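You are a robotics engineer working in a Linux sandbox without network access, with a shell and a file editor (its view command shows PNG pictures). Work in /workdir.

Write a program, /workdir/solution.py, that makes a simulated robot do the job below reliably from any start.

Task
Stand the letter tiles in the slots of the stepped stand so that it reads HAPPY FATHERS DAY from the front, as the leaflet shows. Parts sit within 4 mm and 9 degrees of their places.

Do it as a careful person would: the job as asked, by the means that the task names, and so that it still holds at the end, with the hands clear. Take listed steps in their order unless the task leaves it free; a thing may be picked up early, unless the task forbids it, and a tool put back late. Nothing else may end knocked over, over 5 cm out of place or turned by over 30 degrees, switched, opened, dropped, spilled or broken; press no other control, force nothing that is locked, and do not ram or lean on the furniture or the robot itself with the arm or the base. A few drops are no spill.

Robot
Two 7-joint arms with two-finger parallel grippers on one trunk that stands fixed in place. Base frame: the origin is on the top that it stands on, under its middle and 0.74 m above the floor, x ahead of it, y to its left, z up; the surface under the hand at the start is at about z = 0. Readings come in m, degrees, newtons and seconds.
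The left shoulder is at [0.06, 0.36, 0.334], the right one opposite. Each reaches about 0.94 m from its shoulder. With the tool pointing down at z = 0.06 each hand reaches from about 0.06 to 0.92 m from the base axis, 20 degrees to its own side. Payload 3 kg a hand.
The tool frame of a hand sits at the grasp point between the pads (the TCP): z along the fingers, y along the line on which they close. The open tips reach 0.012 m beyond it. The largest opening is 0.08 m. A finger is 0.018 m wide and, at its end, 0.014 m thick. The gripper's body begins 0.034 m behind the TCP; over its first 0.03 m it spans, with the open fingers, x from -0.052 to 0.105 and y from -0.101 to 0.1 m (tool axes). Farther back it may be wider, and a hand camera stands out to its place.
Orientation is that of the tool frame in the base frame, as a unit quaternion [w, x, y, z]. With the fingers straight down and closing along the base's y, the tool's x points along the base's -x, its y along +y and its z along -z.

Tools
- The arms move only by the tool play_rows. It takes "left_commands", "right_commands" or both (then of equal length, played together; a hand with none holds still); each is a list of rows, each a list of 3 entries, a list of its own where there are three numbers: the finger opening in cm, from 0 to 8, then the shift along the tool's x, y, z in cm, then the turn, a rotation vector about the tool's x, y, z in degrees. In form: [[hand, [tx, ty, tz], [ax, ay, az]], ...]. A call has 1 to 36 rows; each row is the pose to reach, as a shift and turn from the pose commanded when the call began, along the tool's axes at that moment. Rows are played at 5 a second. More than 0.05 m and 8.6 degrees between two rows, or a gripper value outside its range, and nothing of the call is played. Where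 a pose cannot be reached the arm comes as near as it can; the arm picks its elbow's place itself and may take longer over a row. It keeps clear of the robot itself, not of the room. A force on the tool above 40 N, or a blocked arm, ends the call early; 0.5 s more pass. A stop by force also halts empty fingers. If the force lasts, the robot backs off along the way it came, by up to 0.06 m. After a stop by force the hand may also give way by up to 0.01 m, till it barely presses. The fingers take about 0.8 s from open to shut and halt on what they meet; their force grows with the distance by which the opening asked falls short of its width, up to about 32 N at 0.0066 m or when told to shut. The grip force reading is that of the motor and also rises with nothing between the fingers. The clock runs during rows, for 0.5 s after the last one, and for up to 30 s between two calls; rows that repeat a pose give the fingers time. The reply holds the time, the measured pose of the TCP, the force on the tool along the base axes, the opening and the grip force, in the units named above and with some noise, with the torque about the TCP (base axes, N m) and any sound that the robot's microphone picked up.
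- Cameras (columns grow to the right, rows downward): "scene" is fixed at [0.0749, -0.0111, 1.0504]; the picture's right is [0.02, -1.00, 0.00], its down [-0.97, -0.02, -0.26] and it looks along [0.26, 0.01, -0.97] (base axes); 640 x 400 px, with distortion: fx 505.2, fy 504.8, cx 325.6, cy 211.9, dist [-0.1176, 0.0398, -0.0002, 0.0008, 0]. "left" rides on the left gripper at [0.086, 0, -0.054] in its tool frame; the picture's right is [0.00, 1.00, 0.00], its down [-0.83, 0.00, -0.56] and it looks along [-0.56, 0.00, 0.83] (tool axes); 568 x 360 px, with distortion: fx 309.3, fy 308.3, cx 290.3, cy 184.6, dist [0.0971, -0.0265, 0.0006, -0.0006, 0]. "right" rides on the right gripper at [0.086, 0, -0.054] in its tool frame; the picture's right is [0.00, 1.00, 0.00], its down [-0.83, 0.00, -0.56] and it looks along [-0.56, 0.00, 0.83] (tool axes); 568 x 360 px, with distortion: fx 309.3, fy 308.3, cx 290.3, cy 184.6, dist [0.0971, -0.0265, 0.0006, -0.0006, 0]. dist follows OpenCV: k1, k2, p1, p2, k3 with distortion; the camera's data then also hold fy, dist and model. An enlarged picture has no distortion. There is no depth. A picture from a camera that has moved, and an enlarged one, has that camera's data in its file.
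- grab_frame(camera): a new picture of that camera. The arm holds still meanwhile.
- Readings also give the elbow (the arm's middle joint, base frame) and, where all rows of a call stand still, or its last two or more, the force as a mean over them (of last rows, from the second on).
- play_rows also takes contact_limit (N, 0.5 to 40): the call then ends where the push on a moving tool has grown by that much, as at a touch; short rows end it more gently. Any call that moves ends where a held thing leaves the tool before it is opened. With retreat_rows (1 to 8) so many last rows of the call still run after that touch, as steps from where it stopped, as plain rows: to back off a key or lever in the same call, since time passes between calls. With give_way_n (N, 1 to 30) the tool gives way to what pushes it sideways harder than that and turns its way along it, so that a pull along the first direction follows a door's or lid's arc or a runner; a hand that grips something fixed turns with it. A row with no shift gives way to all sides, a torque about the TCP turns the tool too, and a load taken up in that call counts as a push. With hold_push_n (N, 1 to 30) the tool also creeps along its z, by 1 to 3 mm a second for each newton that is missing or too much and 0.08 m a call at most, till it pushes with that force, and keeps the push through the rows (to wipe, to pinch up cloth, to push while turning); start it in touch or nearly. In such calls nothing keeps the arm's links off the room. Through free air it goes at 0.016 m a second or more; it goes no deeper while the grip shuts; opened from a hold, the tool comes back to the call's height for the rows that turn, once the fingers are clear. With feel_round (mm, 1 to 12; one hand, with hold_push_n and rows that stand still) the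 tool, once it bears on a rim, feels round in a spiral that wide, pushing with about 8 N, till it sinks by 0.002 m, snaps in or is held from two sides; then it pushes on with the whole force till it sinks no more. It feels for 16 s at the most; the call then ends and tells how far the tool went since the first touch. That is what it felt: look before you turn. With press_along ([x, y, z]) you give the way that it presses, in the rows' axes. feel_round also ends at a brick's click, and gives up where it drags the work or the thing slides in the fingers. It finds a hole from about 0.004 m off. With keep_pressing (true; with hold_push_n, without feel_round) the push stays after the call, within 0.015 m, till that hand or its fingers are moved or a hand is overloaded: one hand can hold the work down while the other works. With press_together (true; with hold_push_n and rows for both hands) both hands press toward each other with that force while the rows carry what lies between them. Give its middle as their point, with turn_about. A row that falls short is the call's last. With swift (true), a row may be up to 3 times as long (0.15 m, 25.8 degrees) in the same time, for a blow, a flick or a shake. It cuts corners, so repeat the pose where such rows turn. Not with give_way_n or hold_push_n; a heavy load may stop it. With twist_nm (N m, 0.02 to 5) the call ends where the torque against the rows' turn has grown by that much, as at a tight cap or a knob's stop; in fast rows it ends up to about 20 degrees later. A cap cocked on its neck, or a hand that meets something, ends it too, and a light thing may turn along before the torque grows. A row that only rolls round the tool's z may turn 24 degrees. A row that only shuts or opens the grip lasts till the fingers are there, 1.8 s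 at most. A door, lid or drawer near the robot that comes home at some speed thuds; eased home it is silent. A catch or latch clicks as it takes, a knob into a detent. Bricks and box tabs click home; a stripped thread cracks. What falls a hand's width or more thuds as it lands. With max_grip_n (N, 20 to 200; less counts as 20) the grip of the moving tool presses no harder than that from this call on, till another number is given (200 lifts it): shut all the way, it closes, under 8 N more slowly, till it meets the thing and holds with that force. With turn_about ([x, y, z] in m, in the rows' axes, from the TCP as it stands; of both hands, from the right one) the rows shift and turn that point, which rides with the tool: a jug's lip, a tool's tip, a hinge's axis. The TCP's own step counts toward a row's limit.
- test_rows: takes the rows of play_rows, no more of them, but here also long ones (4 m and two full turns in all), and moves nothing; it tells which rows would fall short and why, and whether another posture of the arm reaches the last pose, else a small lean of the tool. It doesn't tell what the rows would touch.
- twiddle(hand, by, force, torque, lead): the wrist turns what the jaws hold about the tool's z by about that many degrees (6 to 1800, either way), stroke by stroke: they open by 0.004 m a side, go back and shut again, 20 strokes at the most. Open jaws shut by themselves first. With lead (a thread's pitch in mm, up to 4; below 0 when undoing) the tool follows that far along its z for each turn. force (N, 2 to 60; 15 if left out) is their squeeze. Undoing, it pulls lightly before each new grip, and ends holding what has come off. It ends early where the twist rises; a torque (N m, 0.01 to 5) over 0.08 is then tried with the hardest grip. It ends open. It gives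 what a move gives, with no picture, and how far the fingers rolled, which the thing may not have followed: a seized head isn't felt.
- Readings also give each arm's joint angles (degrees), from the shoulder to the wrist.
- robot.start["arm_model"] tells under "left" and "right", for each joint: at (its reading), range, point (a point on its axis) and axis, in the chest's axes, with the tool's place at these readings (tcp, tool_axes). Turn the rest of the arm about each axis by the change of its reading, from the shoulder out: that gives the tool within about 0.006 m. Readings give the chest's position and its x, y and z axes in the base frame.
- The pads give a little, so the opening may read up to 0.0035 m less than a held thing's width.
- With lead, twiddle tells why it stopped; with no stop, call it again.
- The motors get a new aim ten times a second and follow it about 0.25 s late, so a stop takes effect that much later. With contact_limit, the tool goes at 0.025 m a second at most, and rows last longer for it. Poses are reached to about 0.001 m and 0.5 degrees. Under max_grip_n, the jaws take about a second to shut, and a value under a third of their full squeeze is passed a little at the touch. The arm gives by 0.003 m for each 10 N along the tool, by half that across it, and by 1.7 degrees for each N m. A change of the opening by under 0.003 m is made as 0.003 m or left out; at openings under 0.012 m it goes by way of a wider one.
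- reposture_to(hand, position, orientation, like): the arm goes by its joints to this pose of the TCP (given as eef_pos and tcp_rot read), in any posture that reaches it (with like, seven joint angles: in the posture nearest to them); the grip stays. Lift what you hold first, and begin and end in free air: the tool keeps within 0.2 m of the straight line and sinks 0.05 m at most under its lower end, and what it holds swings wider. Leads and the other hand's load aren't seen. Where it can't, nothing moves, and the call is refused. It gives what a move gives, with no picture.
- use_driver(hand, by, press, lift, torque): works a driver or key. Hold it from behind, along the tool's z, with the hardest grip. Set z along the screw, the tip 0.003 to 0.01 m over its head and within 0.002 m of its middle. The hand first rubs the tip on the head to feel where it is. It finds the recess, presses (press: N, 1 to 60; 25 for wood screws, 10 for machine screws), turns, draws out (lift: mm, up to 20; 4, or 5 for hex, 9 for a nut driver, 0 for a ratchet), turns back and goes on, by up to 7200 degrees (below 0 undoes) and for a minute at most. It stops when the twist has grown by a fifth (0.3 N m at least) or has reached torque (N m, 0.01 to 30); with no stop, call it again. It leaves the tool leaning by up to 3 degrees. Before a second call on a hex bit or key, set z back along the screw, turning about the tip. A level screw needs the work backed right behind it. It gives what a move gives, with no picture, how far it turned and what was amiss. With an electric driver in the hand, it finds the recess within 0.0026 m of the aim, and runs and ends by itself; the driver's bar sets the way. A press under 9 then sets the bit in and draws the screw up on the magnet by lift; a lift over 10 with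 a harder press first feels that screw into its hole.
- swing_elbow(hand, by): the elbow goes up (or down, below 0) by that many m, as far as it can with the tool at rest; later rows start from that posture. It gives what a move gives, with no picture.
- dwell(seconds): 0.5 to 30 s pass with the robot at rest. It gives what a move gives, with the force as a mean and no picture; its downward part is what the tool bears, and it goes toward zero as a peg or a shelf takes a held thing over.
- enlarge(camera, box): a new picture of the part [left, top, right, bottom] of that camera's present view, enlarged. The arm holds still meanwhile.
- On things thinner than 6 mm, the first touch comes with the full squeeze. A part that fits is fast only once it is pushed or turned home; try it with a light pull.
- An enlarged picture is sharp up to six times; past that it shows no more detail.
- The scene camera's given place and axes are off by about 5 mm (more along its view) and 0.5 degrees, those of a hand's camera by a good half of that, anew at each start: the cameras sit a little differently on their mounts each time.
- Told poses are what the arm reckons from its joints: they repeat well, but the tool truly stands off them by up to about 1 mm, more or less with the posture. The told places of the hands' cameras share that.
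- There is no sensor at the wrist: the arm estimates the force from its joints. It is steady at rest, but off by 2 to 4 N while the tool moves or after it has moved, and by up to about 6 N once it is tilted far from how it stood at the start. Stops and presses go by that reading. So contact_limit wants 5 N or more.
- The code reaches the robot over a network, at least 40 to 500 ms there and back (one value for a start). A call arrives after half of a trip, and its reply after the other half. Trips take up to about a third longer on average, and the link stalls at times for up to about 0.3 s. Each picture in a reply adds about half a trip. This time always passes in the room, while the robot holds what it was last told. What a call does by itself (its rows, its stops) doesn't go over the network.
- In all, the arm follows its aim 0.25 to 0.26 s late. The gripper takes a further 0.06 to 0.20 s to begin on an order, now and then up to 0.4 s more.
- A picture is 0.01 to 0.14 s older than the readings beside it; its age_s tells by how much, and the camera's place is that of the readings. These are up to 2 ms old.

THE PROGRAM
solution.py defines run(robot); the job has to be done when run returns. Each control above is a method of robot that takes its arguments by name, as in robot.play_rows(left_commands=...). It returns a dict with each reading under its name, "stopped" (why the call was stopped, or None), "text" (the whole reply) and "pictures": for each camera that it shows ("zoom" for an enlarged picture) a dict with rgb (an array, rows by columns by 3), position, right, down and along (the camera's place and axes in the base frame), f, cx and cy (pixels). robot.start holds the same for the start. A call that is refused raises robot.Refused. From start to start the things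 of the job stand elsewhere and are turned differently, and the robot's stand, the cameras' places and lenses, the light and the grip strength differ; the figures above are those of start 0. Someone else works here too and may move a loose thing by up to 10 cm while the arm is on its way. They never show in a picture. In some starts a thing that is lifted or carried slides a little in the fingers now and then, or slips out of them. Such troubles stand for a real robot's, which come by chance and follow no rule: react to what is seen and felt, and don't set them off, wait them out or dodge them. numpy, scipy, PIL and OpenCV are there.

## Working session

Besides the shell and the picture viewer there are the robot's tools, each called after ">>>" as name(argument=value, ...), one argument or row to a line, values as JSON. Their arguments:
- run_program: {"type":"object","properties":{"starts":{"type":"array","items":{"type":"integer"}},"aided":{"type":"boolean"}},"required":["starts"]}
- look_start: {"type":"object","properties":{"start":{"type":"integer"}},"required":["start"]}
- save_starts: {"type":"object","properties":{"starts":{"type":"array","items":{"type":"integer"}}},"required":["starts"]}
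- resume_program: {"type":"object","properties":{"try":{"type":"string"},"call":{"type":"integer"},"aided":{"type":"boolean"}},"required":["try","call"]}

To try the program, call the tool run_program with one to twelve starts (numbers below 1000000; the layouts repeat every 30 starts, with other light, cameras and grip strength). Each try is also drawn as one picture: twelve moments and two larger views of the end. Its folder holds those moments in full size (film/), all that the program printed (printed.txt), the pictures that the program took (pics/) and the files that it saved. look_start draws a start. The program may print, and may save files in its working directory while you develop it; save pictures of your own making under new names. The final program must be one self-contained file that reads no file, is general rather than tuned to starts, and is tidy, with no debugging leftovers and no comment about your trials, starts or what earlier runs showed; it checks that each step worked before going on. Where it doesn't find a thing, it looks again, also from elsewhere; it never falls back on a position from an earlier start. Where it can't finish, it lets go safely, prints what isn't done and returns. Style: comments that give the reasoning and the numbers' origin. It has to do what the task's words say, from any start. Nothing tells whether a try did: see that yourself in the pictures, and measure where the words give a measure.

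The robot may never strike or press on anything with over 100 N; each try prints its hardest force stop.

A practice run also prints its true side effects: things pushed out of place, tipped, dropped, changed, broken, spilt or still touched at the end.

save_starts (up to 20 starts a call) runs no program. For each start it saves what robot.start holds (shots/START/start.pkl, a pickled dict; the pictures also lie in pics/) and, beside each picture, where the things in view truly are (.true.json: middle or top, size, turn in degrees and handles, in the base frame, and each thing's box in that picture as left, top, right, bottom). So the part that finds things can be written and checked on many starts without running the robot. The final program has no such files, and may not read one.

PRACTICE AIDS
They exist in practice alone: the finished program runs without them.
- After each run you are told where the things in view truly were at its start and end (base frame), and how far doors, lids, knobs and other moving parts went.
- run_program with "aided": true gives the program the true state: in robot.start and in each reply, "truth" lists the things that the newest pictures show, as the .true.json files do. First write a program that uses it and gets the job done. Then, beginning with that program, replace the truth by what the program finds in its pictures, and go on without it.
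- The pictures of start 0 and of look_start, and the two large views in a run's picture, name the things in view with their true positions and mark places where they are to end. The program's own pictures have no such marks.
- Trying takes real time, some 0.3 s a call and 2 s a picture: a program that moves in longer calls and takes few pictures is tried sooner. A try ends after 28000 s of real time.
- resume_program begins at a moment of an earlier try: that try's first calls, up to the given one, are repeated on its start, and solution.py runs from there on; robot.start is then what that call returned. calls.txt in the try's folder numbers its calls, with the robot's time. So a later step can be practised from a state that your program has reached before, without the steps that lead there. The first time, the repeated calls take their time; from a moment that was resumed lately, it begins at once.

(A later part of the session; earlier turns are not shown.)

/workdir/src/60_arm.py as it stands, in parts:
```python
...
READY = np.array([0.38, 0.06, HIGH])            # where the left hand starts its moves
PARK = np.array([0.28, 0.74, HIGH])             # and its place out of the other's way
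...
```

>>> run_program(
  starts=[0,5,11],
  aided=true,
)

```text
start 0: the program ran to its end; ended at 671 s after 2498 calls; force stops 0; side effects: none; picture: runs/014_start0/film.png
truly, at the start (base frame, m): letter stand middle [0.363, -0.005, 0.039], turned 83.0 degrees; letter tile middle [0.25, 0.218, 0.027], turned -90.0 degrees; letter tile middle [0.335, -0.301, 0.027], turned -90.0 degrees; letter tile middle [0.42, 0.311, 0.027], turned -90.0 degrees; letter tile middle [0.25, -0.27, 0.027], turned -90.0 degrees; letter tile middle [0.25, 0.28, 0.027], turned -90.0 degrees; letter tile middle [0.25, -0.208, 0.027], turned -90.0 degrees; letter tile middle [0.335, 0.218, 0.027], turned -90.0 degrees; letter tile middle [0.335, -0.239, 0.027], turned -90.0 degrees; letter tile middle [0.335, 0.28, 0.027], turned -90.0 degrees; letter tile middle [0.42, -0.239, 0.027], turned -90.0 degrees; letter tile middle [0.335, 0.342, 0.027], turned -90.0 degrees; letter tile middle [0.25, -0.332, 0.027], turned -90.0 degrees; letter tile middle [0.42, 0.249, 0.027], turned -90.0 degrees; letter tile middle [0.25, 0.342, 0.027], turned -90.0 degrees; letter tile middle [0.42, -0.301, 0.027], turned -90.0 degrees
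truly, at the end (base frame, m): letter stand middle [0.363, -0.005, 0.039], turned 83.0 degrees; letter tile middle [0.315, -0.079, 0.089], turned 83.0 degrees; letter tile middle [0.335, -0.301, 0.027], turned -90.0 degrees; letter tile middle [0.325, 0.0, 0.089], turned 83.0 degrees; letter tile middle [0.25, -0.27, 0.027], turned -90.0 degrees; letter tile middle [0.335, 0.079, 0.089], turned 83.0 degrees; letter tile middle [0.25, -0.208, 0.027], turned -90.0 degrees; letter tile middle [0.335, 0.218, 0.027], turned -90.0 degrees; letter tile middle [0.335, -0.239, 0.027], turned -90.0 degrees; letter tile middle [0.42, -0.239, 0.027], turned -90.0 degrees; letter tile middle [0.25, -0.332, 0.027], turned -90.0 degrees; letter tile middle [0.42, 0.249, 0.027], turned -90.0 degrees; letter tile middle [0.32, -0.04, 0.089], turned 82.0 degrees; letter tile middle [0.42, -0.301, 0.027], turned -90.0 degrees; leaflet middle [0.604, -0.088, 0.133], turned -94.0 degrees
S, letter 4: the left arm has no way out
FATHERS, letter 4: the left arm has no way out
FATHERS, letter 4: the left arm has no way out
FATHERS, letter 6: the left arm has no way out
FATHERS, letter 6: the left arm has no way out
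FATHERS, letter 6: the left arm has no way out
FATHERS, letter 6: the left arm has no way out
FATHERS, letter 6: the left arm has no way out
FATHERS, letter 6: the left arm has no way out
FATHERS, letter 6: the left arm has no way out
FATHERS, letter 6: the left arm has no way out
FATHERS, letter 6: the left arm has no way out
FATHERS, letter 6: the left arm has no way out
FATHERS, letter 6: the left arm has no way out
FATHERS, letter 6: the left arm has no way out
DAY, letter 1: the left arm has no way out
DAY, letter 1: the left arm has no way out
DAY, letter 1: the left arm has no way out
DAY, letter 1: the left arm has no way out
DAY, letter 1: the left arm has no way out
DAY, letter 1: the left arm has no way out
DAY, letter 1: the left arm has no way out
DAY, letter 1: the left arm has no way out
DAY, letter 1: the left arm has no way out
DAY, letter 1: the left arm has no way out
DAY, letter 1: the left arm has no way out
DAY, letter 1: the left arm has no way out
DAY, letter 3: the left arm has no way out
DAY, letter 3: the left arm has no way out
DAY, letter 3: the left arm has no way out
DAY, letter 3: the left arm has no way out
DAY, letter 3: the left arm has no way out
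DAY, letter 3: the left arm has no way out
DAY, letter 3: the left arm has no way out
DAY, letter 3: the left arm has no way out
DAY, letter 3: the left arm has no way out
DAY, letter 3: the left arm has no way out
DAY, letter 3: the left arm has no way out
DAY, letter 3: the left arm has no way out
DAY, letter 2: the left arm has no way out
DAY, letter 2: the left arm has no way out
DAY, letter 2: the left arm has no way out
DAY, letter 2: the left arm has no way out
DAY, letter 2: the left arm has no way out
DAY, letter 2: the left arm has no way out
DAY, letter 2: the left arm has no way out
DAY, letter 2: the left arm has no way out
DAY, letter 2: the left arm has no way out
DAY, letter 2: the left arm has no way out
DAY, letter 2: the left arm has no way out
DAY, letter 2: the left arm has no way out
Stopped: the left arm has no way out
Stopped: the left arm has no way out
Not in place: P of HAPPY, F of FATHERS, A of FATHERS, T of FATHERS, H of FATHERS, E of FATHERS, R of FATHERS, S of FATHERS, D of DAY, A of DAY, Y of DAY
clock 671 cpu 134 pics 33

start 5: the program ran to its end; ended at 2939 s after 1669 calls; force stops 1, the hardest at 40 N; side effects: none; picture: runs/014_start5/film.png
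truly, at the start (base frame, m): letter stand middle [0.304, -0.059, 0.039], turned -17.0 degrees; letter tile middle [0.25, 0.168, 0.027], turned -90.0 degrees; letter tile middle [0.335, -0.351, 0.027], turned -90.0 degrees; letter tile middle [0.42, 0.261, 0.027], turned -90.0 degrees; letter tile middle [0.25, -0.32, 0.027], turned -90.0 degrees; letter tile middle [0.25, 0.23, 0.027], turned -90.0 degrees; letter tile middle [0.25, -0.258, 0.027], turned -90.0 degrees; letter tile middle [0.335, 0.168, 0.027], turned -90.0 degrees; letter tile middle [0.335, -0.289, 0.027], turned -90.0 degrees; letter tile middle [0.335, 0.23, 0.027], turned -90.0 degrees; letter tile middle [0.42, -0.289, 0.027], turned -90.0 degrees; letter tile middle [0.335, 0.292, 0.027], turned -90.0 degrees; letter tile middle [0.25, -0.382, 0.027], turned -90.0 degrees; letter tile middle [0.42, 0.199, 0.027], turned -90.0 degrees; letter tile middle [0.25, 0.292, 0.027], turned -90.0 degrees; letter tile middle [0.42, -0.351, 0.027], turned -90.0 degrees
truly, at the end (base frame, m): letter stand middle [0.304, -0.059, 0.039], turned -17.0 degrees; letter tile middle [0.302, -0.068, 0.061], turned -17.0 degrees; letter tile middle [0.479, 0.001, 0.004], turned -65.0 degrees; letter tile middle [0.437, 0.268, 0.018], turned -39.0 degrees; letter tile middle [0.315, -0.023, 0.089], turned -17.0 degrees; letter tile middle [0.327, -0.123, 0.033], turned -18.0 degrees; letter tile middle [0.187, -0.032, 0.061], turned -17.0 degrees; letter tile middle [0.289, -0.111, 0.033], turned -17.0 degrees; letter tile middle [0.264, -0.056, 0.061], turned -17.0 degrees; letter tile middle [0.239, 0.0, 0.089], turned -17.0 degrees; letter tile middle [0.341, -0.079, 0.061], turned -17.0 degrees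; letter tile middle [0.378, -0.09, 0.061], turned -17.0 degrees; letter tile middle [0.417, -0.102, 0.061], turned -17.0 degrees; letter tile middle [0.251, -0.099, 0.033], turned -17.0 degrees; letter tile middle [0.277, -0.011, 0.089], turned -16.0 degrees; letter tile middle [0.392, -0.046, 0.089], turned -17.0 degrees
HAPPY, letter 4: the P is neither in the slot nor in the fingers
FATHERS, letter 2: the A is neither in the slot nor in the fingers
DAY, letter 1: the D is neither in the slot nor in the fingers
DAY, letter 2: there is no place to set the A down
DAY, letter 2: the tile left the fingers
Not in place: P of HAPPY, A of FATHERS, A of DAY
clock 2938 cpu 526 pics 330

start 11: the program ran to its end; ended at 3075 s after 2010 calls; force stops 2, the hardest at 157 N; side effects: none; picture: runs/014_start11/film.png
truly, at the start (base frame, m): letter stand middle [0.27, 0.034, 0.039], turned 18.0 degrees; letter tile middle [0.2, 0.268, 0.027], turned -90.0 degrees; letter tile middle [0.285, -0.251, 0.027], turned -90.0 degrees; letter tile middle [0.37, 0.361, 0.027], turned -90.0 degrees; letter tile middle [0.2, -0.22, 0.027], turned -90.0 degrees; letter tile middle [0.2, 0.33, 0.027], turned -90.0 degrees; letter tile middle [0.2, -0.158, 0.027], turned -90.0 degrees; letter tile middle [0.285, 0.268, 0.027], turned -90.0 degrees; letter tile middle [0.285, -0.189, 0.027], turned -90.0 degrees; letter tile middle [0.285, 0.33, 0.027], turned -90.0 degrees; letter tile middle [0.37, -0.189, 0.027], turned -90.0 degrees; letter tile middle [0.285, 0.392, 0.027], turned -90.0 degrees; letter tile middle [0.2, -0.282, 0.027], turned -90.0 degrees; letter tile middle [0.37, 0.299, 0.027], turned -90.0 degrees; letter tile middle [0.2,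 0.392, 0.027], turned -90.0 degrees; letter tile middle [0.37, -0.251, 0.027], turned -90.0 degrees
truly, at the end (base frame, m): letter stand middle [0.27, 0.033, 0.039], turned 18.0 degrees; letter tile middle [0.273, 0.026, 0.061], turned 17.0 degrees; letter tile middle [0.22, 0.056, 0.089], turned 18.0 degrees; letter tile middle [0.259, 0.069, 0.089], turned 18.0 degrees; letter tile middle [0.296, 0.082, 0.089], turned 19.0 degrees; letter tile middle [0.334, 0.094, 0.089], turned 18.0 degrees; letter tile middle [0.159, -0.012, 0.061], turned 18.0 degrees; letter tile middle [0.197, 0.0, 0.061], turned 18.0 degrees; letter tile middle [0.234, 0.013, 0.061], turned 18.0 degrees; letter tile middle [0.183, 0.045, 0.089], turned 18.0 degrees; letter tile middle [0.31, 0.038, 0.061], turned 18.0 degrees; letter tile middle [0.285, 0.392, 0.027], turned -90.0 degrees; letter tile middle [0.386, 0.064, 0.061], turned 19.0 degrees; letter tile middle [0.249, -0.03, 0.033], turned 18.0 degrees; letter tile middle [0.2, 0.392, 0.027], turned -90.0 degrees; letter tile middle [0.326, -0.005, 0.033], turned 18.0 degrees
HAPPY, letter 1: the H is neither in the slot nor in the fingers
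HAPPY, letter 3: the P is neither in the slot nor in the fingers
HAPPY, letter 3: the P needs another grip
HAPPY, letter 3: the P needs another grip
FATHERS, letter 5: it found no way there; nothing moved
FATHERS, letter 5: it found no way there; nothing moved
FATHERS, letter 5: it found no way there; nothing moved
FATHERS, letter 5: it found no way there; nothing moved
FATHERS, letter 5: it found no way there; nothing moved
FATHERS, letter 5: it found no way there; nothing moved
FATHERS, letter 5: it found no way there; nothing moved
FATHERS, letter 5: it found no way there; nothing moved
FATHERS, letter 5: it found no way there; nothing moved
FATHERS, letter 5: it found no way there; nothing moved
FATHERS, letter 5: it found no way there; nothing moved
HAPPY, letter 3: the P is neither in the slot nor in the fingers
Not in place: R of FATHERS, A of DAY
clock 3075 cpu 620 pics 364
```

```bash
cd /workdir; cat > dev/show.sh <<'E'
#!/bin/sh
# show.sh run from to : compact log
grep -v -e ' match ' runs/$1/log.txt | awk -v a=${2:-0} -v b=${3:-99999} '$1>=a && $1<=b' | sed 's/hand would fall short: //; s/(1 is at the shoulder)//; s/of the arm reaches the last pose//; s/the force on the tool//; s/  */ /g' | cut -c1-${W:-140} | awk '/test:/{n++; if(n<=2) print; next} {if(n>2) print "   ... " n " tests"; n=0; k=$0; sub(/^ *[0-9]+/,"",k); if(k!=p) print; p=k}'
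E
chmod +x dev/show.sh; grep -n "passed its limit" runs/014_start*/log.txt; dev/show.sh 014_start11 0 3100 | grep -B14 -A6 "passed its"
```

```text
runs/014_start11/log.txt:139:   505   STOP stopped (left hand): the force on the tool passed its limit at 157 N ( None
runs/014_start11/log.txt:292:  1082   STOP stopped (left hand): the force on the tool passed its limit at 55 N (t None
runs/014_start5/log.txt:480:  1347   STOP stopped in row 4 (left hand): the force on the tool passed its limit a None
 413 tile v48 1.00 [ 0.1 -0.4 -0.9] [ 0.1 0.3 -0.1]
 426 tile v49 1.00 [ 0. -0.2 -0.1] [ 0.3 0.1 -1.9]
 433 tile v50 0.98 [-0.3 -0.6 -0.3] [-0. -0.1 0.7]
 433 claim P None False
 433 CHOOSE (0, 2) P [ 460. -174. 3.] z[ 5. -9. 0.] y[-0. -0. 10.] left z lean 90 blind g910 [ 460. -175. 4.] z[ 5. -9. 0.] y[-0. 0. 10.]
 441 tile v51 0.96 [ 0.9 0.1 -0.1] [ 0.3 -0. 1.2]
 453 tile v52 0.98 [-0.9 -0.7 -0.9] [ 0.4 0.5 -3.1]
 461 tile v53 1.00 [ 0.1 -0.6 0.2] [-0.1 -0.3 1.9]
 461 claim P None False
 461 CHOOSE (0, 2) P [ 460. -175. 3.] z[ 5. -9. 0.] y[-0. -0. 10.] left z lean 90 blind g940 [ 460. -175. 4.] z[ 5. -9. 0.] y[-0. 0. 10.]
 474 tile v54 1.00 [ 1. 0. -0.4] [ 0.1 0.2 -1.4]
 487 tile v55 0.98 [-0.3 -0. -1. ] [ 0.2 -0.2 -0.4]
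 494 tile v56 1.00 [ 0.2 -0.3 0.5] [0.1 0.2 0.3]
 494 claim P None False
 505 STOP stopped (left hand): passed its limit at 157 N ( None
 508 CHOOSE (0, 2) P [ 460. -175. 4.] z[ 5. -9. -0.] y[-0. -0. 10.] right x lean 60 blind g83 [ 500. -255. 22.] z[ 0. 0. 10.] y[ -0. -10. 0.
 514 tile v57 1.00 [-0.9 0.7 -0. ] [-0.1 -0.3 -0.3]
 534 tile v58 1.00 [-0.2 -2. 0.2] [ 0.5 -0.1 0.3]
 542 tile v59 1.00 [0.2 1. 0.8] [0.4 0.1 0.1]
 542 claim P None False
 552 CHOOSE (0, 2) P [ 500. -256. 23.] z[-0. 0. 10.] y[ 0. -10. 0.] right x lean 10 front g181 slot
--
 1045 play ended [ 1. 0. -7.2] [0. 0.2 0.1] [0.6, -1.6, 1.9] [93.9, 12.9, -39.1, 146.9, 10.7, 34.8, -28.7]
 1046 tile v111 0.74 [-0.1 0.2 0.6] [ 0.2 -0.1 1. ]
 1046 stand v111 0.90 [-0.1 0.1 -0.4] [-0.2 0.1 -0. ]
 1048 STOP stopped in row 6 (left hand): changed by as much None
 1048 play ended [ 2.4 -0.1 -8.8] [-0.2 -0.1 0.1] [0.2, 0.7, 2.0] [93.8, 12.4, -38.9, 147.2, 9.9, 34.3, -28.9]
 1049 tile v112 0.98 [-0.1 0.2 0.4] [-1.4 0. -1.4]
 1049 stand v112 0.87 [ 0.2 0. -0.2] [-0.2 0.1 0. ]
 1052 STOP stopped in row 7 (left hand): changed by as much None
 1052 play ended [ 1.3 0.2 -8. ] [ 0. 0.1 -0.2] [-0.4, -1.4, 1.8] [93.3, 13.3, -38.5, 146.0, 10.2, 36.3, -27.5]
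 1052 tile v113 0.90 [ 0.1 -0. 0.2] [0.7 0. 0. ]
 1052 stand v113 0.89 [-0.2 -0.1 -0.5] [-0.1 0.1 -0. ]
 1064 tile v114 0.78 [-0.8 -1. -0.5] [-0.3 0.2 -0.7]
 1071 tile v115 1.00 [ 0.1 -0.9 -1.7] [-0. -0.1 -1.1]
 1071 claim E None True
 1082 STOP stopped (left hand): passed its limit at 55 N (t None
 1082 REFUSED reposture_to it found no way there; nothing moved
 1148 test: left row 7, 8, 9 (row 7: the arm would meet the other arm; short by 0.11 m and 0.0 degrees; another posture )
 1148 test: left row 7, 8, 9 (row 7: the arm would meet the other arm; short by 0.108 m and 0.0 degrees; another posture )
   ... 4 tests
 1148 CHOOSE (1, 6) S [ 200. -281. 27.] z[ 0. 0. 10.] y[10. -0. 0.] left x lean 30 blind g209 [320. -75. 22.] z[ 0. 0. 10.] y[10. -0. 0.]
 1161 tile v116 0.95 [ 0.2 0. -1.2] [1.7 0.3 0.2]
```

```bash
cd /workdir; ls runs/014_start11/film; grep -n -B4 -A3 " 50[2-6]\.[0-9] s" runs/014_start11/calls.txt | grep -v test_rows | head -20; grep -v test_rows runs/014_start11/calls.txt | awk '$2>1070 && $2<1150' | head -30
```

```text
00_0s.png
01_54s.png
02_163s.png
03_263s.png
04_411s.png
05_790s.png
06_977s.png
07_1347s.png
08_1661s.png
09_2047s.png
10_2794s.png
11_3075s.png
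292-292 493.6 s play_rows
293-293 494.5 s play_rows
294-294 494.6 s grab_frame
296:296 502.6 s play_rows
297:297 504.7 s reposture_to
298-298 508.3 s reposture_to
629 1070.1 s play_rows
630 1071.1 s play_rows
631 1071.2 s grab_frame
633 1080.2 s play_rows
634 1082.3 s reposture_to
635 1147.7 s reposture_to
```

View /workdir/runs/014_start11/film.png

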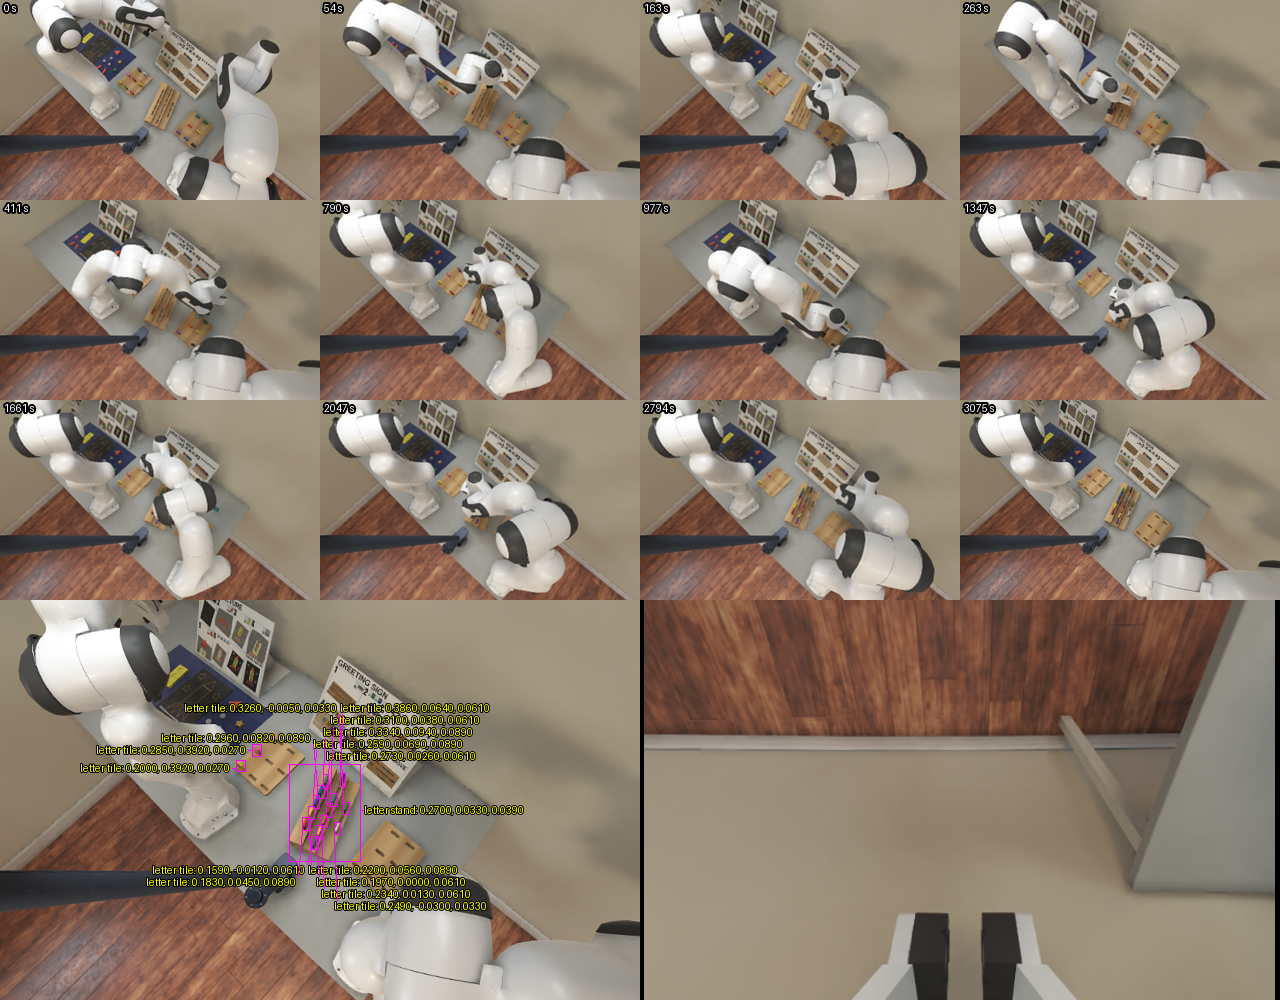

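```bash
cd /workdir
W=200 dev/show.sh 014_start0 0 420 | grep -v -e 'search' | tail -62
```

```text
 391 test: left row 1 (row 1: the arm would meet the other arm; short by 0.006 m and 0.0 degrees; another posture )
 391 test: left row 1 (row 1: the arm would meet the other arm; short by 0.036 m and 0.0 degrees; another posture )
   ... 69 tests
 399 SHORT proached as far as the arm can: row 1 (row 1: the arm would meet the other arm; short by 0.006 m and 0.0 degrees) right_eef_pos: [0.2799, -0.7398, 0.3999] right_tcp_rot: [0.001, 0.001, 1.0,
 399 play ended [-134.1 1.2 229.2] [-0. 0. -0.] [-1.7, 3.8, -2.3] [70.1, 29.0, 7.6, 118.8, 47.6, 4.2, 119.2]
 399 MISHAP the left arm has no way out
 399 test: left row 1 (row 1: the arm would meet the other arm; short by 0.006 m and 0.0 degrees; another posture )
 399 test: left row 1 (row 1: the arm would meet the other arm; short by 0.036 m and 0.0 degrees; another posture )
   ... 15 tests
 401 SHORT proached as far as the arm can: row 1 (row 1: the arm would meet the other arm; short by 0.006 m and 0.0 degrees) right_eef_pos: [0.2799, -0.7398, 0.3998] right_tcp_rot: [0.001, 0.001, 1.0,
 401 play ended [-134.1 1.2 229.2] [-0. 0. -0.] [-1.7, 3.9, -2.3] [70.1, 29.0, 7.6, 118.8, 47.6, 4.2, 119.2]
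 401 MISHAP the left arm has no way out
 401 test: left row 1 (row 1: the arm would meet the other arm; short by 0.006 m and 0.0 degrees; another posture )
 401 test: left row 1 (row 1: the arm would meet the other arm; short by 0.036 m and 0.0 degrees; another posture )
   ... 15 tests
 404 SHORT proached as far as the arm can: row 1 (row 1: the arm would meet the other arm; short by 0.006 m and 0.0 degrees) right_eef_pos: [0.2799, -0.7398, 0.3999] right_tcp_rot: [0.001, 0.001, 1.0,
 404 play ended [-134.1 1.2 229.2] [-0. 0. -0.] [-1.7, 3.8, -2.3] [70.1, 29.0, 7.6, 118.8, 47.6, 4.2, 119.2]
 404 MISHAP the left arm has no way out
 404 test: left row 1 (row 1: the arm would meet the other arm; short by 0.006 m and 0.0 degrees; another posture )
 404 test: left row 1 (row 1: the arm would meet the other arm; short by 0.036 m and 0.0 degrees; another posture )
   ... 15 tests
 406 SHORT proached as far as the arm can: row 1 (row 1: the arm would meet the other arm; short by 0.006 m and 0.0 degrees) right_eef_pos: [0.2799, -0.7398, 0.3999] right_tcp_rot: [0.001, 0.001, 1.0,
 406 play ended [-134.1 1.2 229.2] [-0. 0. -0.] [-1.7, 3.8, -2.3] [70.1, 29.0, 7.6, 118.8, 47.6, 4.2, 119.2]
 406 MISHAP the left arm has no way out
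 406 test: left row 1 (row 1: the arm would meet the other arm; short by 0.006 m and 0.0 degrees; another posture )
 406 test: left row 1 (row 1: the arm would meet the other arm; short by 0.036 m and 0.0 degrees; another posture )
   ... 15 tests
 408 SHORT proached as far as the arm can: row 1 (row 1: the arm would meet the other arm; short by 0.006 m and 0.0 degrees) right_eef_pos: [0.2799, -0.7398, 0.3999] right_tcp_rot: [0.001, 0.001, 1.0,
 408 play ended [-134.1 1.2 229.2] [-0. 0. -0.] [-1.7, 3.8, -2.3] [70.1, 29.0, 7.6, 118.8, 47.6, 4.2, 119.2]
 408 MISHAP the left arm has no way out
 408 test: left row 1 (row 1: the arm would meet the other arm; short by 0.006 m and 0.0 degrees; another posture )
 408 test: left row 1 (row 1: the arm would meet the other arm; short by 0.036 m and 0.0 degrees; another posture )
   ... 15 tests
 411 SHORT proached as far as the arm can: row 1 (row 1: the arm would meet the other arm; short by 0.006 m and 0.0 degrees) right_eef_pos: [0.2799, -0.7398, 0.3999] right_tcp_rot: [0.001, 0.001, 1.0,
 411 play ended [-134.1 1.2 229.2] [-0. 0. -0.] [-1.7, 3.8, -2.3] [70.1, 29.0, 7.6, 118.8, 47.6, 4.2, 119.2]
 411 MISHAP the left arm has no way out
 411 test: left row 1 (row 1: the arm would meet the other arm; short by 0.006 m and 0.0 degrees; another posture )
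 411 test: left row 1 (row 1: the arm would meet the other arm; short by 0.036 m and 0.0 degrees; another posture )
   ... 15 tests
 413 SHORT proached as far as the arm can: row 1 (row 1: the arm would meet the other arm; short by 0.006 m and 0.0 degrees) right_eef_pos: [0.2799, -0.7398, 0.3999] right_tcp_rot: [0.001, 0.001, 1.0,
 413 play ended [-134.1 1.2 229.2] [-0. 0. -0.] [-1.6, 3.8, -2.4] [70.1, 29.0, 7.6, 118.8, 47.6, 4.2, 119.2]
 413 MISHAP the left arm has no way out
 413 test: left row 1 (row 1: the arm would meet the other arm; short by 0.006 m and 0.0 degrees; another posture )
 413 test: left row 1 (row 1: the arm would meet the other arm; short by 0.036 m and 0.0 degrees; another posture )
   ... 15 tests
 416 SHORT proached as far as the arm can: row 1 (row 1: the arm would meet the other arm; short by 0.006 m and 0.0 degrees) right_eef_pos: [0.2799, -0.7398, 0.3999] right_tcp_rot: [0.001, 0.001, 1.0,
 416 play ended [-134.1 1.2 229.2] [-0. 0. -0.] [-1.6, 3.8, -2.4] [70.1, 29.0, 7.6, 118.8, 47.6, 4.2, 119.2]
 416 MISHAP the left arm has no way out
 416 test: left row 1 (row 1: the arm would meet the other arm; short by 0.006 m and 0.0 degrees; another posture )
 416 test: left row 1 (row 1: the arm would meet the other arm; short by 0.036 m and 0.0 degrees; another posture )
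   ... 15 tests
 418 SHORT proached as far as the arm can: row 1 (row 1: the arm would meet the other arm; short by 0.006 m and 0.0 degrees) right_eef_pos: [0.2799, -0.7398, 0.3999] right_tcp_rot: [0.001, 0.001, 1.0,
 418 play ended [-134.1 1.2 229.2] [-0. 0. -0.] [-1.7, 3.9, -2.3] [70.1, 29.0, 7.6, 118.8, 47.6, 4.2, 119.2]
 418 MISHAP the left arm has no way out
 418 test: left row 1 (row 1: the arm would meet the other arm; short by 0.006 m and 0.0 degrees; another posture )
 418 test: left row 1 (row 1: the arm would meet the other arm; short by 0.036 m and 0.0 degrees; another posture )
   ... 15 tests
 420 SHORT proached as far as the arm can: row 1 (row 1: the arm would meet the other arm; short by 0.006 m and 0.0 degrees) right_eef_pos: [0.2799, -0.7398, 0.3999] right_tcp_rot: [0.001, 0.001, 1.0,
 420 play ended [-134.1 1.2 229.2] [-0. 0. -0.] [-1.7, 3.8, -2.3] [70.1, 29.0, 7.6, 118.8, 47.6, 4.2, 119.2]
 420 MISHAP the left arm has no way out
 420 test: left row 1 (row 1: the arm would meet the other arm; short by 0.006 m and 0.0 degrees; another posture )
 420 test: left row 1 (row 1: the arm would meet the other arm; short by 0.036 m and 0.0 degrees; another posture )
```

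```bash
cd /workdir && wc -l src/*.py && cat src/10_head.py src/20_geometry.py src/30_views.py
```

```text
   36 src/10_head.py
  143 src/20_geometry.py
  205 src/30_views.py
  158 src/40_room.py
  192 src/50_tiles.py
   90 src/55_scene.py
  231 src/60_arm.py
  128 src/70_plan.py
  435 src/80_job.py
 1618 total
"""Stand the letter tiles in the stepped stand so that it reads HAPPY FATHERS DAY.

The hand cameras are first calibrated on the stand. Then, row by row in the leaflet's order, each
tile is found by its colour, checked by its letter, gripped, measured in the fingers together with
its slot, put in under a force limit and looked at again. A tile that no single grip can take to
its slot (it stands too near the robot, or it has slipped and fallen) is first set down on the
free table, and turned upright on the way if need be.

Lengths are in metres. The tile's and the stand's own axes are: x to the reader's right, y away
from the reader, z up. Sizes of things and of the hand were measured with the robot's cameras.
"""
import contextlib
import functools
import itertools

import cv2
import numpy as np
from scipy import ndimage
from scipy.spatial.transform import Rotation

# ---------------------------------------------------------------------------------- the things

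TILE = np.array([0.016, 0.004, 0.022])          # half sizes
WORDS = ("HAPPY", "FATHERS", "DAY")             # top step first, as the leaflet orders them
STEP_TOP = (0.078, 0.050, 0.022)
STEP_Y = (0.046, 0.0, -0.046)                   # middles of the steps
STEP = np.array([0.147, 0.023])                 # half length and half depth of a step
SLOT_Y = (0.038, -0.008, -0.054)
SLOT = np.array([0.01675, 0.00475])             # half sizes: 0.75 mm of play on each side
SLOT_PITCH = 0.040
SLOT_DEPTH = 0.011
CHAMFER = 0.0014                                # a slot looks dark from this far under the step
RACK = np.array([0.1045, 0.087, 0.007])         # half sizes of the boards that the tiles come in
RACK_FLOOR = 0.005                              # height of the floor of a rack's slots
SHEET = (0.21, 0.297, 28.0)                     # the leaflet (A3): half width, height, degrees of lean

# ------------------------------------------------------------------------------------ geometry

UP = np.array([0.0, 0.0, 1.0])
CORNERS = np.array(list(itertools.product((-1.0, 1.0), repeat=3)))


def pose(rot=np.eye(3), at=(0, 0, 0)):
    """The 4 x 4 pose, or a stack of them, from rotations and places."""
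    rot, at = np.asarray(rot, float), np.asarray(at, float)
    out = np.zeros(np.broadcast_shapes(rot.shape[:-2], at.shape[:-1]) + (4, 4))
    out[..., :3, :3], out[..., :3, 3], out[..., 3, 3] = rot, at, 1.0
    return out


def turn(axis, degrees):
    """The rotation about "x", "y" or "z" by an angle, or a stack of them."""
    way = np.eye(3)["xyz".index(axis)]
    return Rotation.from_rotvec(np.multiply.outer(np.radians(degrees), way)).as_matrix()


def nudge(step):
    """The pose for a shift (first three numbers) and a rotation vector (last three)."""
    return pose(Rotation.from_rotvec(step[..., 3:]).as_matrix(), step[..., :3])


def step_of(frame):
    """The reverse of nudge."""
    return np.r_[frame[:3, 3], Rotation.from_matrix(frame[:3, :3]).as_rotvec()]


def apply(frame, points):
    return points @ np.swapaxes(frame[..., :3, :3], -1, -2) + frame[..., None, :3, 3]


def inverse(frame):
    return np.linalg.inv(frame)


def raised(frame, height):
    return pose(at=np.multiply.outer(height, UP)) @ frame


def difference(a, b):
    """The distance and the angle (degrees) between two poses."""
    angle = Rotation.from_matrix(a[:3, :3].T @ b[:3, :3]).magnitude()
    return np.linalg.norm(a[:3, 3] - b[:3, 3]), np.degrees(angle)


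def yaw_of(way):
    return np.degrees(np.arctan2(way[1], way[0]))


def pointing_down(yaw, lean=0.0):
    """Tool axes with the fingers down. At yaw 0 the camera is on the robot's side and looks
    ahead; a positive lean lifts the camera's side."""
    return turn("z", yaw) @ np.diag([-1.0, 1.0, -1.0]) @ turn("y", lean)


class Boxes:
    """Oriented boxes: all that the program knows of solid things is kept in this form."""

    def __init__(self, frames=(), halves=()):
        self.frames = np.array(frames, float).reshape(-1, 4, 4)
        self.halves = np.array(halves, float).reshape(-1, 3)

    @classmethod
    def spanning(cls, *spans):
        """Boxes along the axes, each given as (x0, x1, y0, y1, z0, z1)."""
        spans = np.array(spans, float).reshape(-1, 3, 2)
        return cls(pose(at=spans.mean(2)), abs(spans[..., 1] - spans[..., 0]) / 2)

    def __add__(self, other):
        return Boxes(np.concatenate([self.frames, other.frames]),
                     np.concatenate([self.halves, other.halves]))

    def moved(self, frame):
        return Boxes(frame @ self.frames, self.halves)

    def corners(self):
        return apply(self.frames, CORNERS * self.halves[:, None]).reshape(-1, 3)

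    def distance(self, points):
        """From each point to the nearest box; below 0 inside."""
        best = np.full(points.shape[:-1], np.inf)
        for frame, half in zip(self.frames, self.halves):
            out = abs((points - frame[:3, 3]) @ frame[:3, :3]) - half
            best = np.minimum(best, np.linalg.norm(np.maximum(out, 0), axis=-1)
                              + np.minimum(out.max(-1), 0))
        return best

    def first_hit(self, eye, points):
        """The share of the way from the eye to each point at which a box is met (inf: none)."""
        best = np.full(points.shape[:-1], np.inf)
        for frame, half in zip(self.frames, self.halves):
            start, way = (eye - frame[:3, 3]) @ frame[:3, :3], (points - eye) @ frame[:3, :3]
            way = np.where(abs(way) < 1e-9, 1e-9, way)
            a, b = (-half - start) / way, (half - start) / way
            enter, leave = np.minimum(a, b).max(-1), np.maximum(a, b).min(-1)
            best = np.where((enter < leave) & (enter > 0), np.minimum(best, enter), best)
        return best

    def gap(self, frames, others, enough=0.02):
        """The least gap to the other boxes, up to `enough`, with these boxes moved to each of
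        the frames. The separating axis test gives it; it never overrates a gap."""
        middles, radii = apply(frames, self.frames[:, :3, 3]), np.linalg.norm(self.halves, axis=1)
        best = np.full(len(frames), enough)
        for frame, half in zip(others.frames, others.halves):
            which, box = np.nonzero(Boxes(frame, half).distance(middles) - radii < best[:, None])
            local = inverse(frame) @ frames[which] @ self.frames[box]
            rot, at = local[:, :3, :3], local[:, :3, 3]
            rough = (abs(at) - (abs(rot) * self.halves[box, None]).sum(2) - half).max(1)
            close = rough < best[which]
            which, box, rot, at, rough = (a[close] for a in (which, box, rot, at, rough))
            own = np.swapaxes(rot, 1, 2)
            crossed = np.cross(own[:, :, None], np.eye(3)).reshape(-1, 9, 3)
            axes = np.concatenate([own, crossed], 1)
            size = np.linalg.norm(axes, axis=2)
            apart = (abs(axes @ at[..., None])[..., 0] - abs(axes) @ half
                     - (abs(axes @ rot) * self.halves[box, None]).sum(2))
            apart = np.where(size > 1e-3, apart / np.maximum(size, 1e-3), -1.0).max(1)
            np.minimum.at(best, which, np.maximum(apart, rough))
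        return best


STAND_BOXES = Boxes.spanning(*[(-STEP[0], STEP[0], y - STEP[1], y + STEP[1], 0, top)
                               for y, top in zip(STEP_Y, STEP_TOP)])
TABLE = Boxes.spanning((-0.3, 0.9, -0.9, 0.9, -0.1, 0))
SLOTS = [(row, place) for row, word in enumerate(WORDS) for place in range(len(word))]


def letter_of(slot):
    return WORDS[slot[0]][slot[1]]


def mouth(slot):
    """The middle of a slot's opening, in the stand's axes."""
    row, place = slot
    return np.array([(place - (len(WORDS[row]) - 1) / 2) * SLOT_PITCH, SLOT_Y[row], STEP_TOP[row]])


def seat(slot):
    """The pose of a tile that is home in the slot, in the stand's axes."""
    return pose(at=mouth(slot) + UP * (TILE[2] - SLOT_DEPTH))

# ------------------------------------------------------------------- pictures and fitting poses


class Camera:
    """What is learnt about one hand camera: its true seat on the hand and its colour cast."""

    def __init__(self):
        self.mount, self.cast = np.eye(4), None


class View:
    """One picture, freed of lens distortion, with the boxes of the hand that took it."""

    def __init__(self, picture, camera, hand):
        self.camera, self.hand = camera, hand
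        self.told = pose(np.c_[picture["right"], picture["down"], picture["along"]],
                         picture["position"])
        self.focal = np.array([picture["f"], picture.get("fy", picture["f"])])
        self.middle = np.array([picture["cx"], picture["cy"]])
        lens = np.eye(3)
        lens[:2, :2], lens[:2, 2] = np.diag(self.focal), self.middle
        self.size = np.array(picture["rgb"].shape[1::-1])
        source = np.dstack(cv2.initUndistortRectifyMap(
            lens, np.array(picture.get("dist", np.zeros(5))), None, lens, tuple(self.size),
            cv2.CV_32FC1))
        self.rgb = cv2.remap(picture["rgb"].astype(np.float32), source, None, cv2.INTER_CUBIC,
                             borderMode=cv2.BORDER_REPLICATE).clip(0, 255)
        self.valid = ((source > 2) & (source < self.size - 3)).all(2).astype(np.float32)
        if camera.cast is None:         # most of its first picture is the grey table
            tones = np.log(blur(self.rgb, 2) + 1).reshape(-1, 3)
            camera.cast = np.median(tones - tones[:, 1:2], 0)

    @property
    def frame(self):
        return self.told @ self.camera.mount

    @property
    def eye(self):
        return self.frame[:3, 3]

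    def project(self, points, frame=None):
        frame = self.frame if frame is None else frame
        local = (points - frame[:3, 3]) @ frame[:3, :3]
        return local[..., :2] / np.maximum(local[..., 2:], 1e-3) * self.focal + self.middle

    def at(self, image, points):
        return sample(image, self.project(points))

    def sees(self, points, solids):
        """Whether points are in the picture, with nothing more than 1 mm in front of them."""
        way = np.linalg.norm(points - self.eye, axis=-1)
        free = (solids + self.hand).first_hit(self.eye, points) * way > way - 0.001
        return free & (self.at(self.valid, points) > 0.99)

    def depth(self, solids):
        """For each pixel, the distance along the camera's axis to the nearest of the solids."""
        frame, depth = self.frame, np.full(self.rgb.shape[:2], np.inf, np.float32)
        for box, half in zip(solids.frames, solids.halves):
            corners = self.project(apply(box, CORNERS * half))
            low = np.clip(corners.min(0), 0, self.size).astype(int)
            high = np.clip(corners.max(0) + 2, 0, self.size).astype(int)
            pixels = np.dstack(np.meshgrid(*map(np.arange, low, high)))
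            rays = np.dstack([(pixels - self.middle) / self.focal, np.ones(pixels.shape[:2])])
            part = depth[low[1]:high[1], low[0]:high[0]]
            part[:] = np.minimum(part, Boxes(box, half).first_hit(self.eye, apply(frame, rays)))
        return depth

    def tones(self):
        """Logarithms of the colours without the cast: their differences don't depend on shade.
        The 10 grey levels that are added keep the noise of dark pixels small."""
        return np.log(blur(self.rgb, 0.7) * np.exp(-self.camera.cast).astype(np.float32) + 10)

    @property
    def hue(self):
        return self.tones[..., ::2] - self.tones[..., 1:2]

    def lines(self):
        """The edges in the picture, each as a vector at twice the angle of its normal, so that
        it doesn't matter which side is brighter. All but the faintest get the length 1."""
        slopes = [cv2.Sobel(blur(self.tones, 0.6), -1, *way) / 8 for way in ((1, 0), (0, 1))]
        doubled = ((slopes[0] + 1j * slopes[1]) ** 2).mean(2)
        doubled /= cv2.dilate(abs(doubled), np.ones((5, 5))) + 0.012 ** 2
        return blur(np.dstack([doubled.real, doubled.imag]) * self.valid[..., None], 0.6) * 1.3


def blur(image, sigma):
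    return cv2.GaussianBlur(image.astype(np.float32), (0, 0), sigma)


def ramp(value, low, high):
    return np.clip((value - low) / (high - low), 0, 1)


def sample(image, pixels):
    """The image between its pixels; 0 outside it. OpenCV wants the places as a small table."""
    flat = np.clip(pixels, -1e4, 1e4).astype(np.float32).reshape(-1, 2)
    table = np.concatenate([flat, np.zeros((2048 - len(flat) % 2048, 2), np.float32)])
    values = cv2.remap(image.astype(np.float32, copy=False), table.reshape(-1, 2048, 2), None,
                       cv2.INTER_LINEAR)
    values = values.reshape((-1,) + image.shape[2:])[:len(flat)]
    return values.reshape(pixels.shape[:-1] + image.shape[2:])


def grid(*axes):
    return np.stack(np.meshgrid(*axes, indexing="ij"), -1).reshape(-1, len(axes))


def stepped(frames, steps):
    """Poses shifted along the base's axes and turned about their own middles."""
    small = nudge(steps)
    return pose(small[..., :3, :3] @ frames[..., :3, :3], frames[..., :3, 3] + steps[..., :3])


def level_doubt(shift, degrees):
    """How far off a thing may be that can only slide and turn on its support."""
    return np.array([shift, shift, 0, 0, 0, np.radians(degrees)])


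def free_doubt(shift, degrees):
    return np.repeat([shift, np.radians(degrees)], 3)


def climb(score, seeds, doubt, keep=30, rounds=14):
    """The pose of highest score, and that score. The best seeds each climb on their own by
    random steps that shrink, so that look-alike poses are all followed to their peaks."""
    rng = np.random.default_rng(0)
    values = np.concatenate([score(seeds[i:i + 2000]) for i in range(0, len(seeds), 2000)])
    best = seeds[np.argsort(-values)[:keep]]
    for size in np.geomspace(1, 0.1, rounds):
        steps = rng.normal(size=(len(best), 24, 6)) * doubt * size
        steps[:, 0] = 0
        tried = stepped(np.repeat(best, 24, 0), steps.reshape(-1, 6))
        values = score(tried).reshape(len(best), 24)
        best = tried[np.arange(len(best)) * 24 + values.argmax(1)]
    return best[values.max(1).argmax()], values.max()


def edge(start, end, count, outward=(0, 0, 0)):
    """Points along an edge, with its direction. With `outward`, it is brighter on that side."""
    way = np.subtract(end, start)
    return [np.r_[start + way * t, way / np.linalg.norm(way), outward]
            for t in np.linspace(0.1, 0.9, count)]


def trace(view, frame, outline, solids, reach):
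    """Look across each visible edge point of a thing at `frame` for the edge in the picture.
    Gives the points, the pixels found, the edges' normals, and whether there was an edge."""
    outline = outline[view.sees(apply(frame, outline[:, :3]), solids)]
    points = apply(frame, outline[:, :3])
    pixels = view.project(points)
    along = view.project(apply(frame, outline[:, :3] + 1e-3 * outline[:, 3:6])) - pixels
    along /= np.linalg.norm(along, axis=1, keepdims=True) + 1e-9
    normals = along[:, ::-1] * [-1, 1]
    outward = view.project(apply(frame, outline[:, :3] + 1e-3 * outline[:, 6:])) - pixels
    sign = np.sign((outward * normals).sum(1))[:, None]
    span = np.maximum(2, reach * view.focal[0] / np.linalg.norm(points - view.eye, axis=1))[:, None]
    offsets = np.arange(-span.max(initial=2) - 2, span.max(initial=2) + 2, 0.25)
    across = pixels[:, None] + offsets[:, None] * normals[:, None]
    profile = sum(sample(view.rgb, across + k * along[:, None]) for k in (-1.2, 0, 1.2)) / 3
    slope = 4 * ndimage.gaussian_filter1d(profile, 2.5, axis=1, order=1)
    strength = np.where(sign != 0, sign * slope[..., 0], np.linalg.norm(slope, axis=2) / 1.7)
    before, after = np.roll(strength, 1, 1), np.roll(strength, -1, 1)
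    peaks = (strength >= before) & (strength > after) & (abs(offsets) <= span)
    merit = np.where(peaks, strength * np.exp(-(offsets / span) ** 2), 0)
    k = (np.arange(len(points)), merit.argmax(1))
    bend = np.minimum(before[k] - 2 * strength[k] + after[k], -1e-6)
    offset = offsets[k[1]] + 0.25 * np.clip(0.5 * (before[k] - after[k]) / bend, -1, 1)
    # Grain makes slopes of up to about 2 grey levels a pixel.
    return outline[:, :3], pixels + offset[:, None] * normals, normals, merit[k] > 2


def adjust(views, traces, frame, doubt, mount_doubt=np.zeros(6)):
    """The pose near `frame`, and the change of the camera's mount, that lay a thing's edges on
    the traced ones; also the share of its edge points that then lie within a pixel."""
    scale = np.r_[doubt, mount_doubt]

    def misses(x):
        thing, mount = stepped(frame, x[:6] * doubt), nudge(x[6:] * mount_doubt)
        return np.concatenate([
            ((view.project(apply(thing, points), view.frame @ mount) - pixels) * normals).sum(1)
            for view, (points, pixels, normals, _) in zip(views, traces)])

    found, x = np.concatenate([t[3] for t in traces]), np.zeros(12)
    for tolerance in (16, 4, 2, 1, 0.5, 0.5):       # pixels; larger misses count less and less
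        miss = misses(x)
        slopes = np.stack([(misses(x + 0.01 * e) - miss) * 100 if s else 0 * miss
                           for e, s in zip(np.eye(12), scale)], 1)
        weighted = slopes.T * found / (tolerance ** 2 + miss ** 2)
        x -= np.linalg.solve(weighted @ slopes + np.eye(12), weighted @ miss + x)
    share = (found & (abs(misses(x)) < 1)).sum() / max(len(found), 20)
    return stepped(frame, x[:6] * doubt), nudge(x[6:] * mount_doubt), share


def fit(views, outline, frame, doubt, solids, reaches=(0.003, 0.0015, 0.001), prior=None):
    """Refine a pose on the pictures' edges. `outline` gives the edges that an eye can see,
    `solids` what may hide them. What the edges leave open is taken from the prior pose."""
    prior = frame if prior is None else prior
    for reach in reaches:
        traces = [trace(view, frame, outline(apply(inverse(frame), view.eye[None])[0]),
                        solids(frame), reach) for view in views]
        frame, _, share = adjust(views, traces, prior, doubt)
    return frame, share, traces
```

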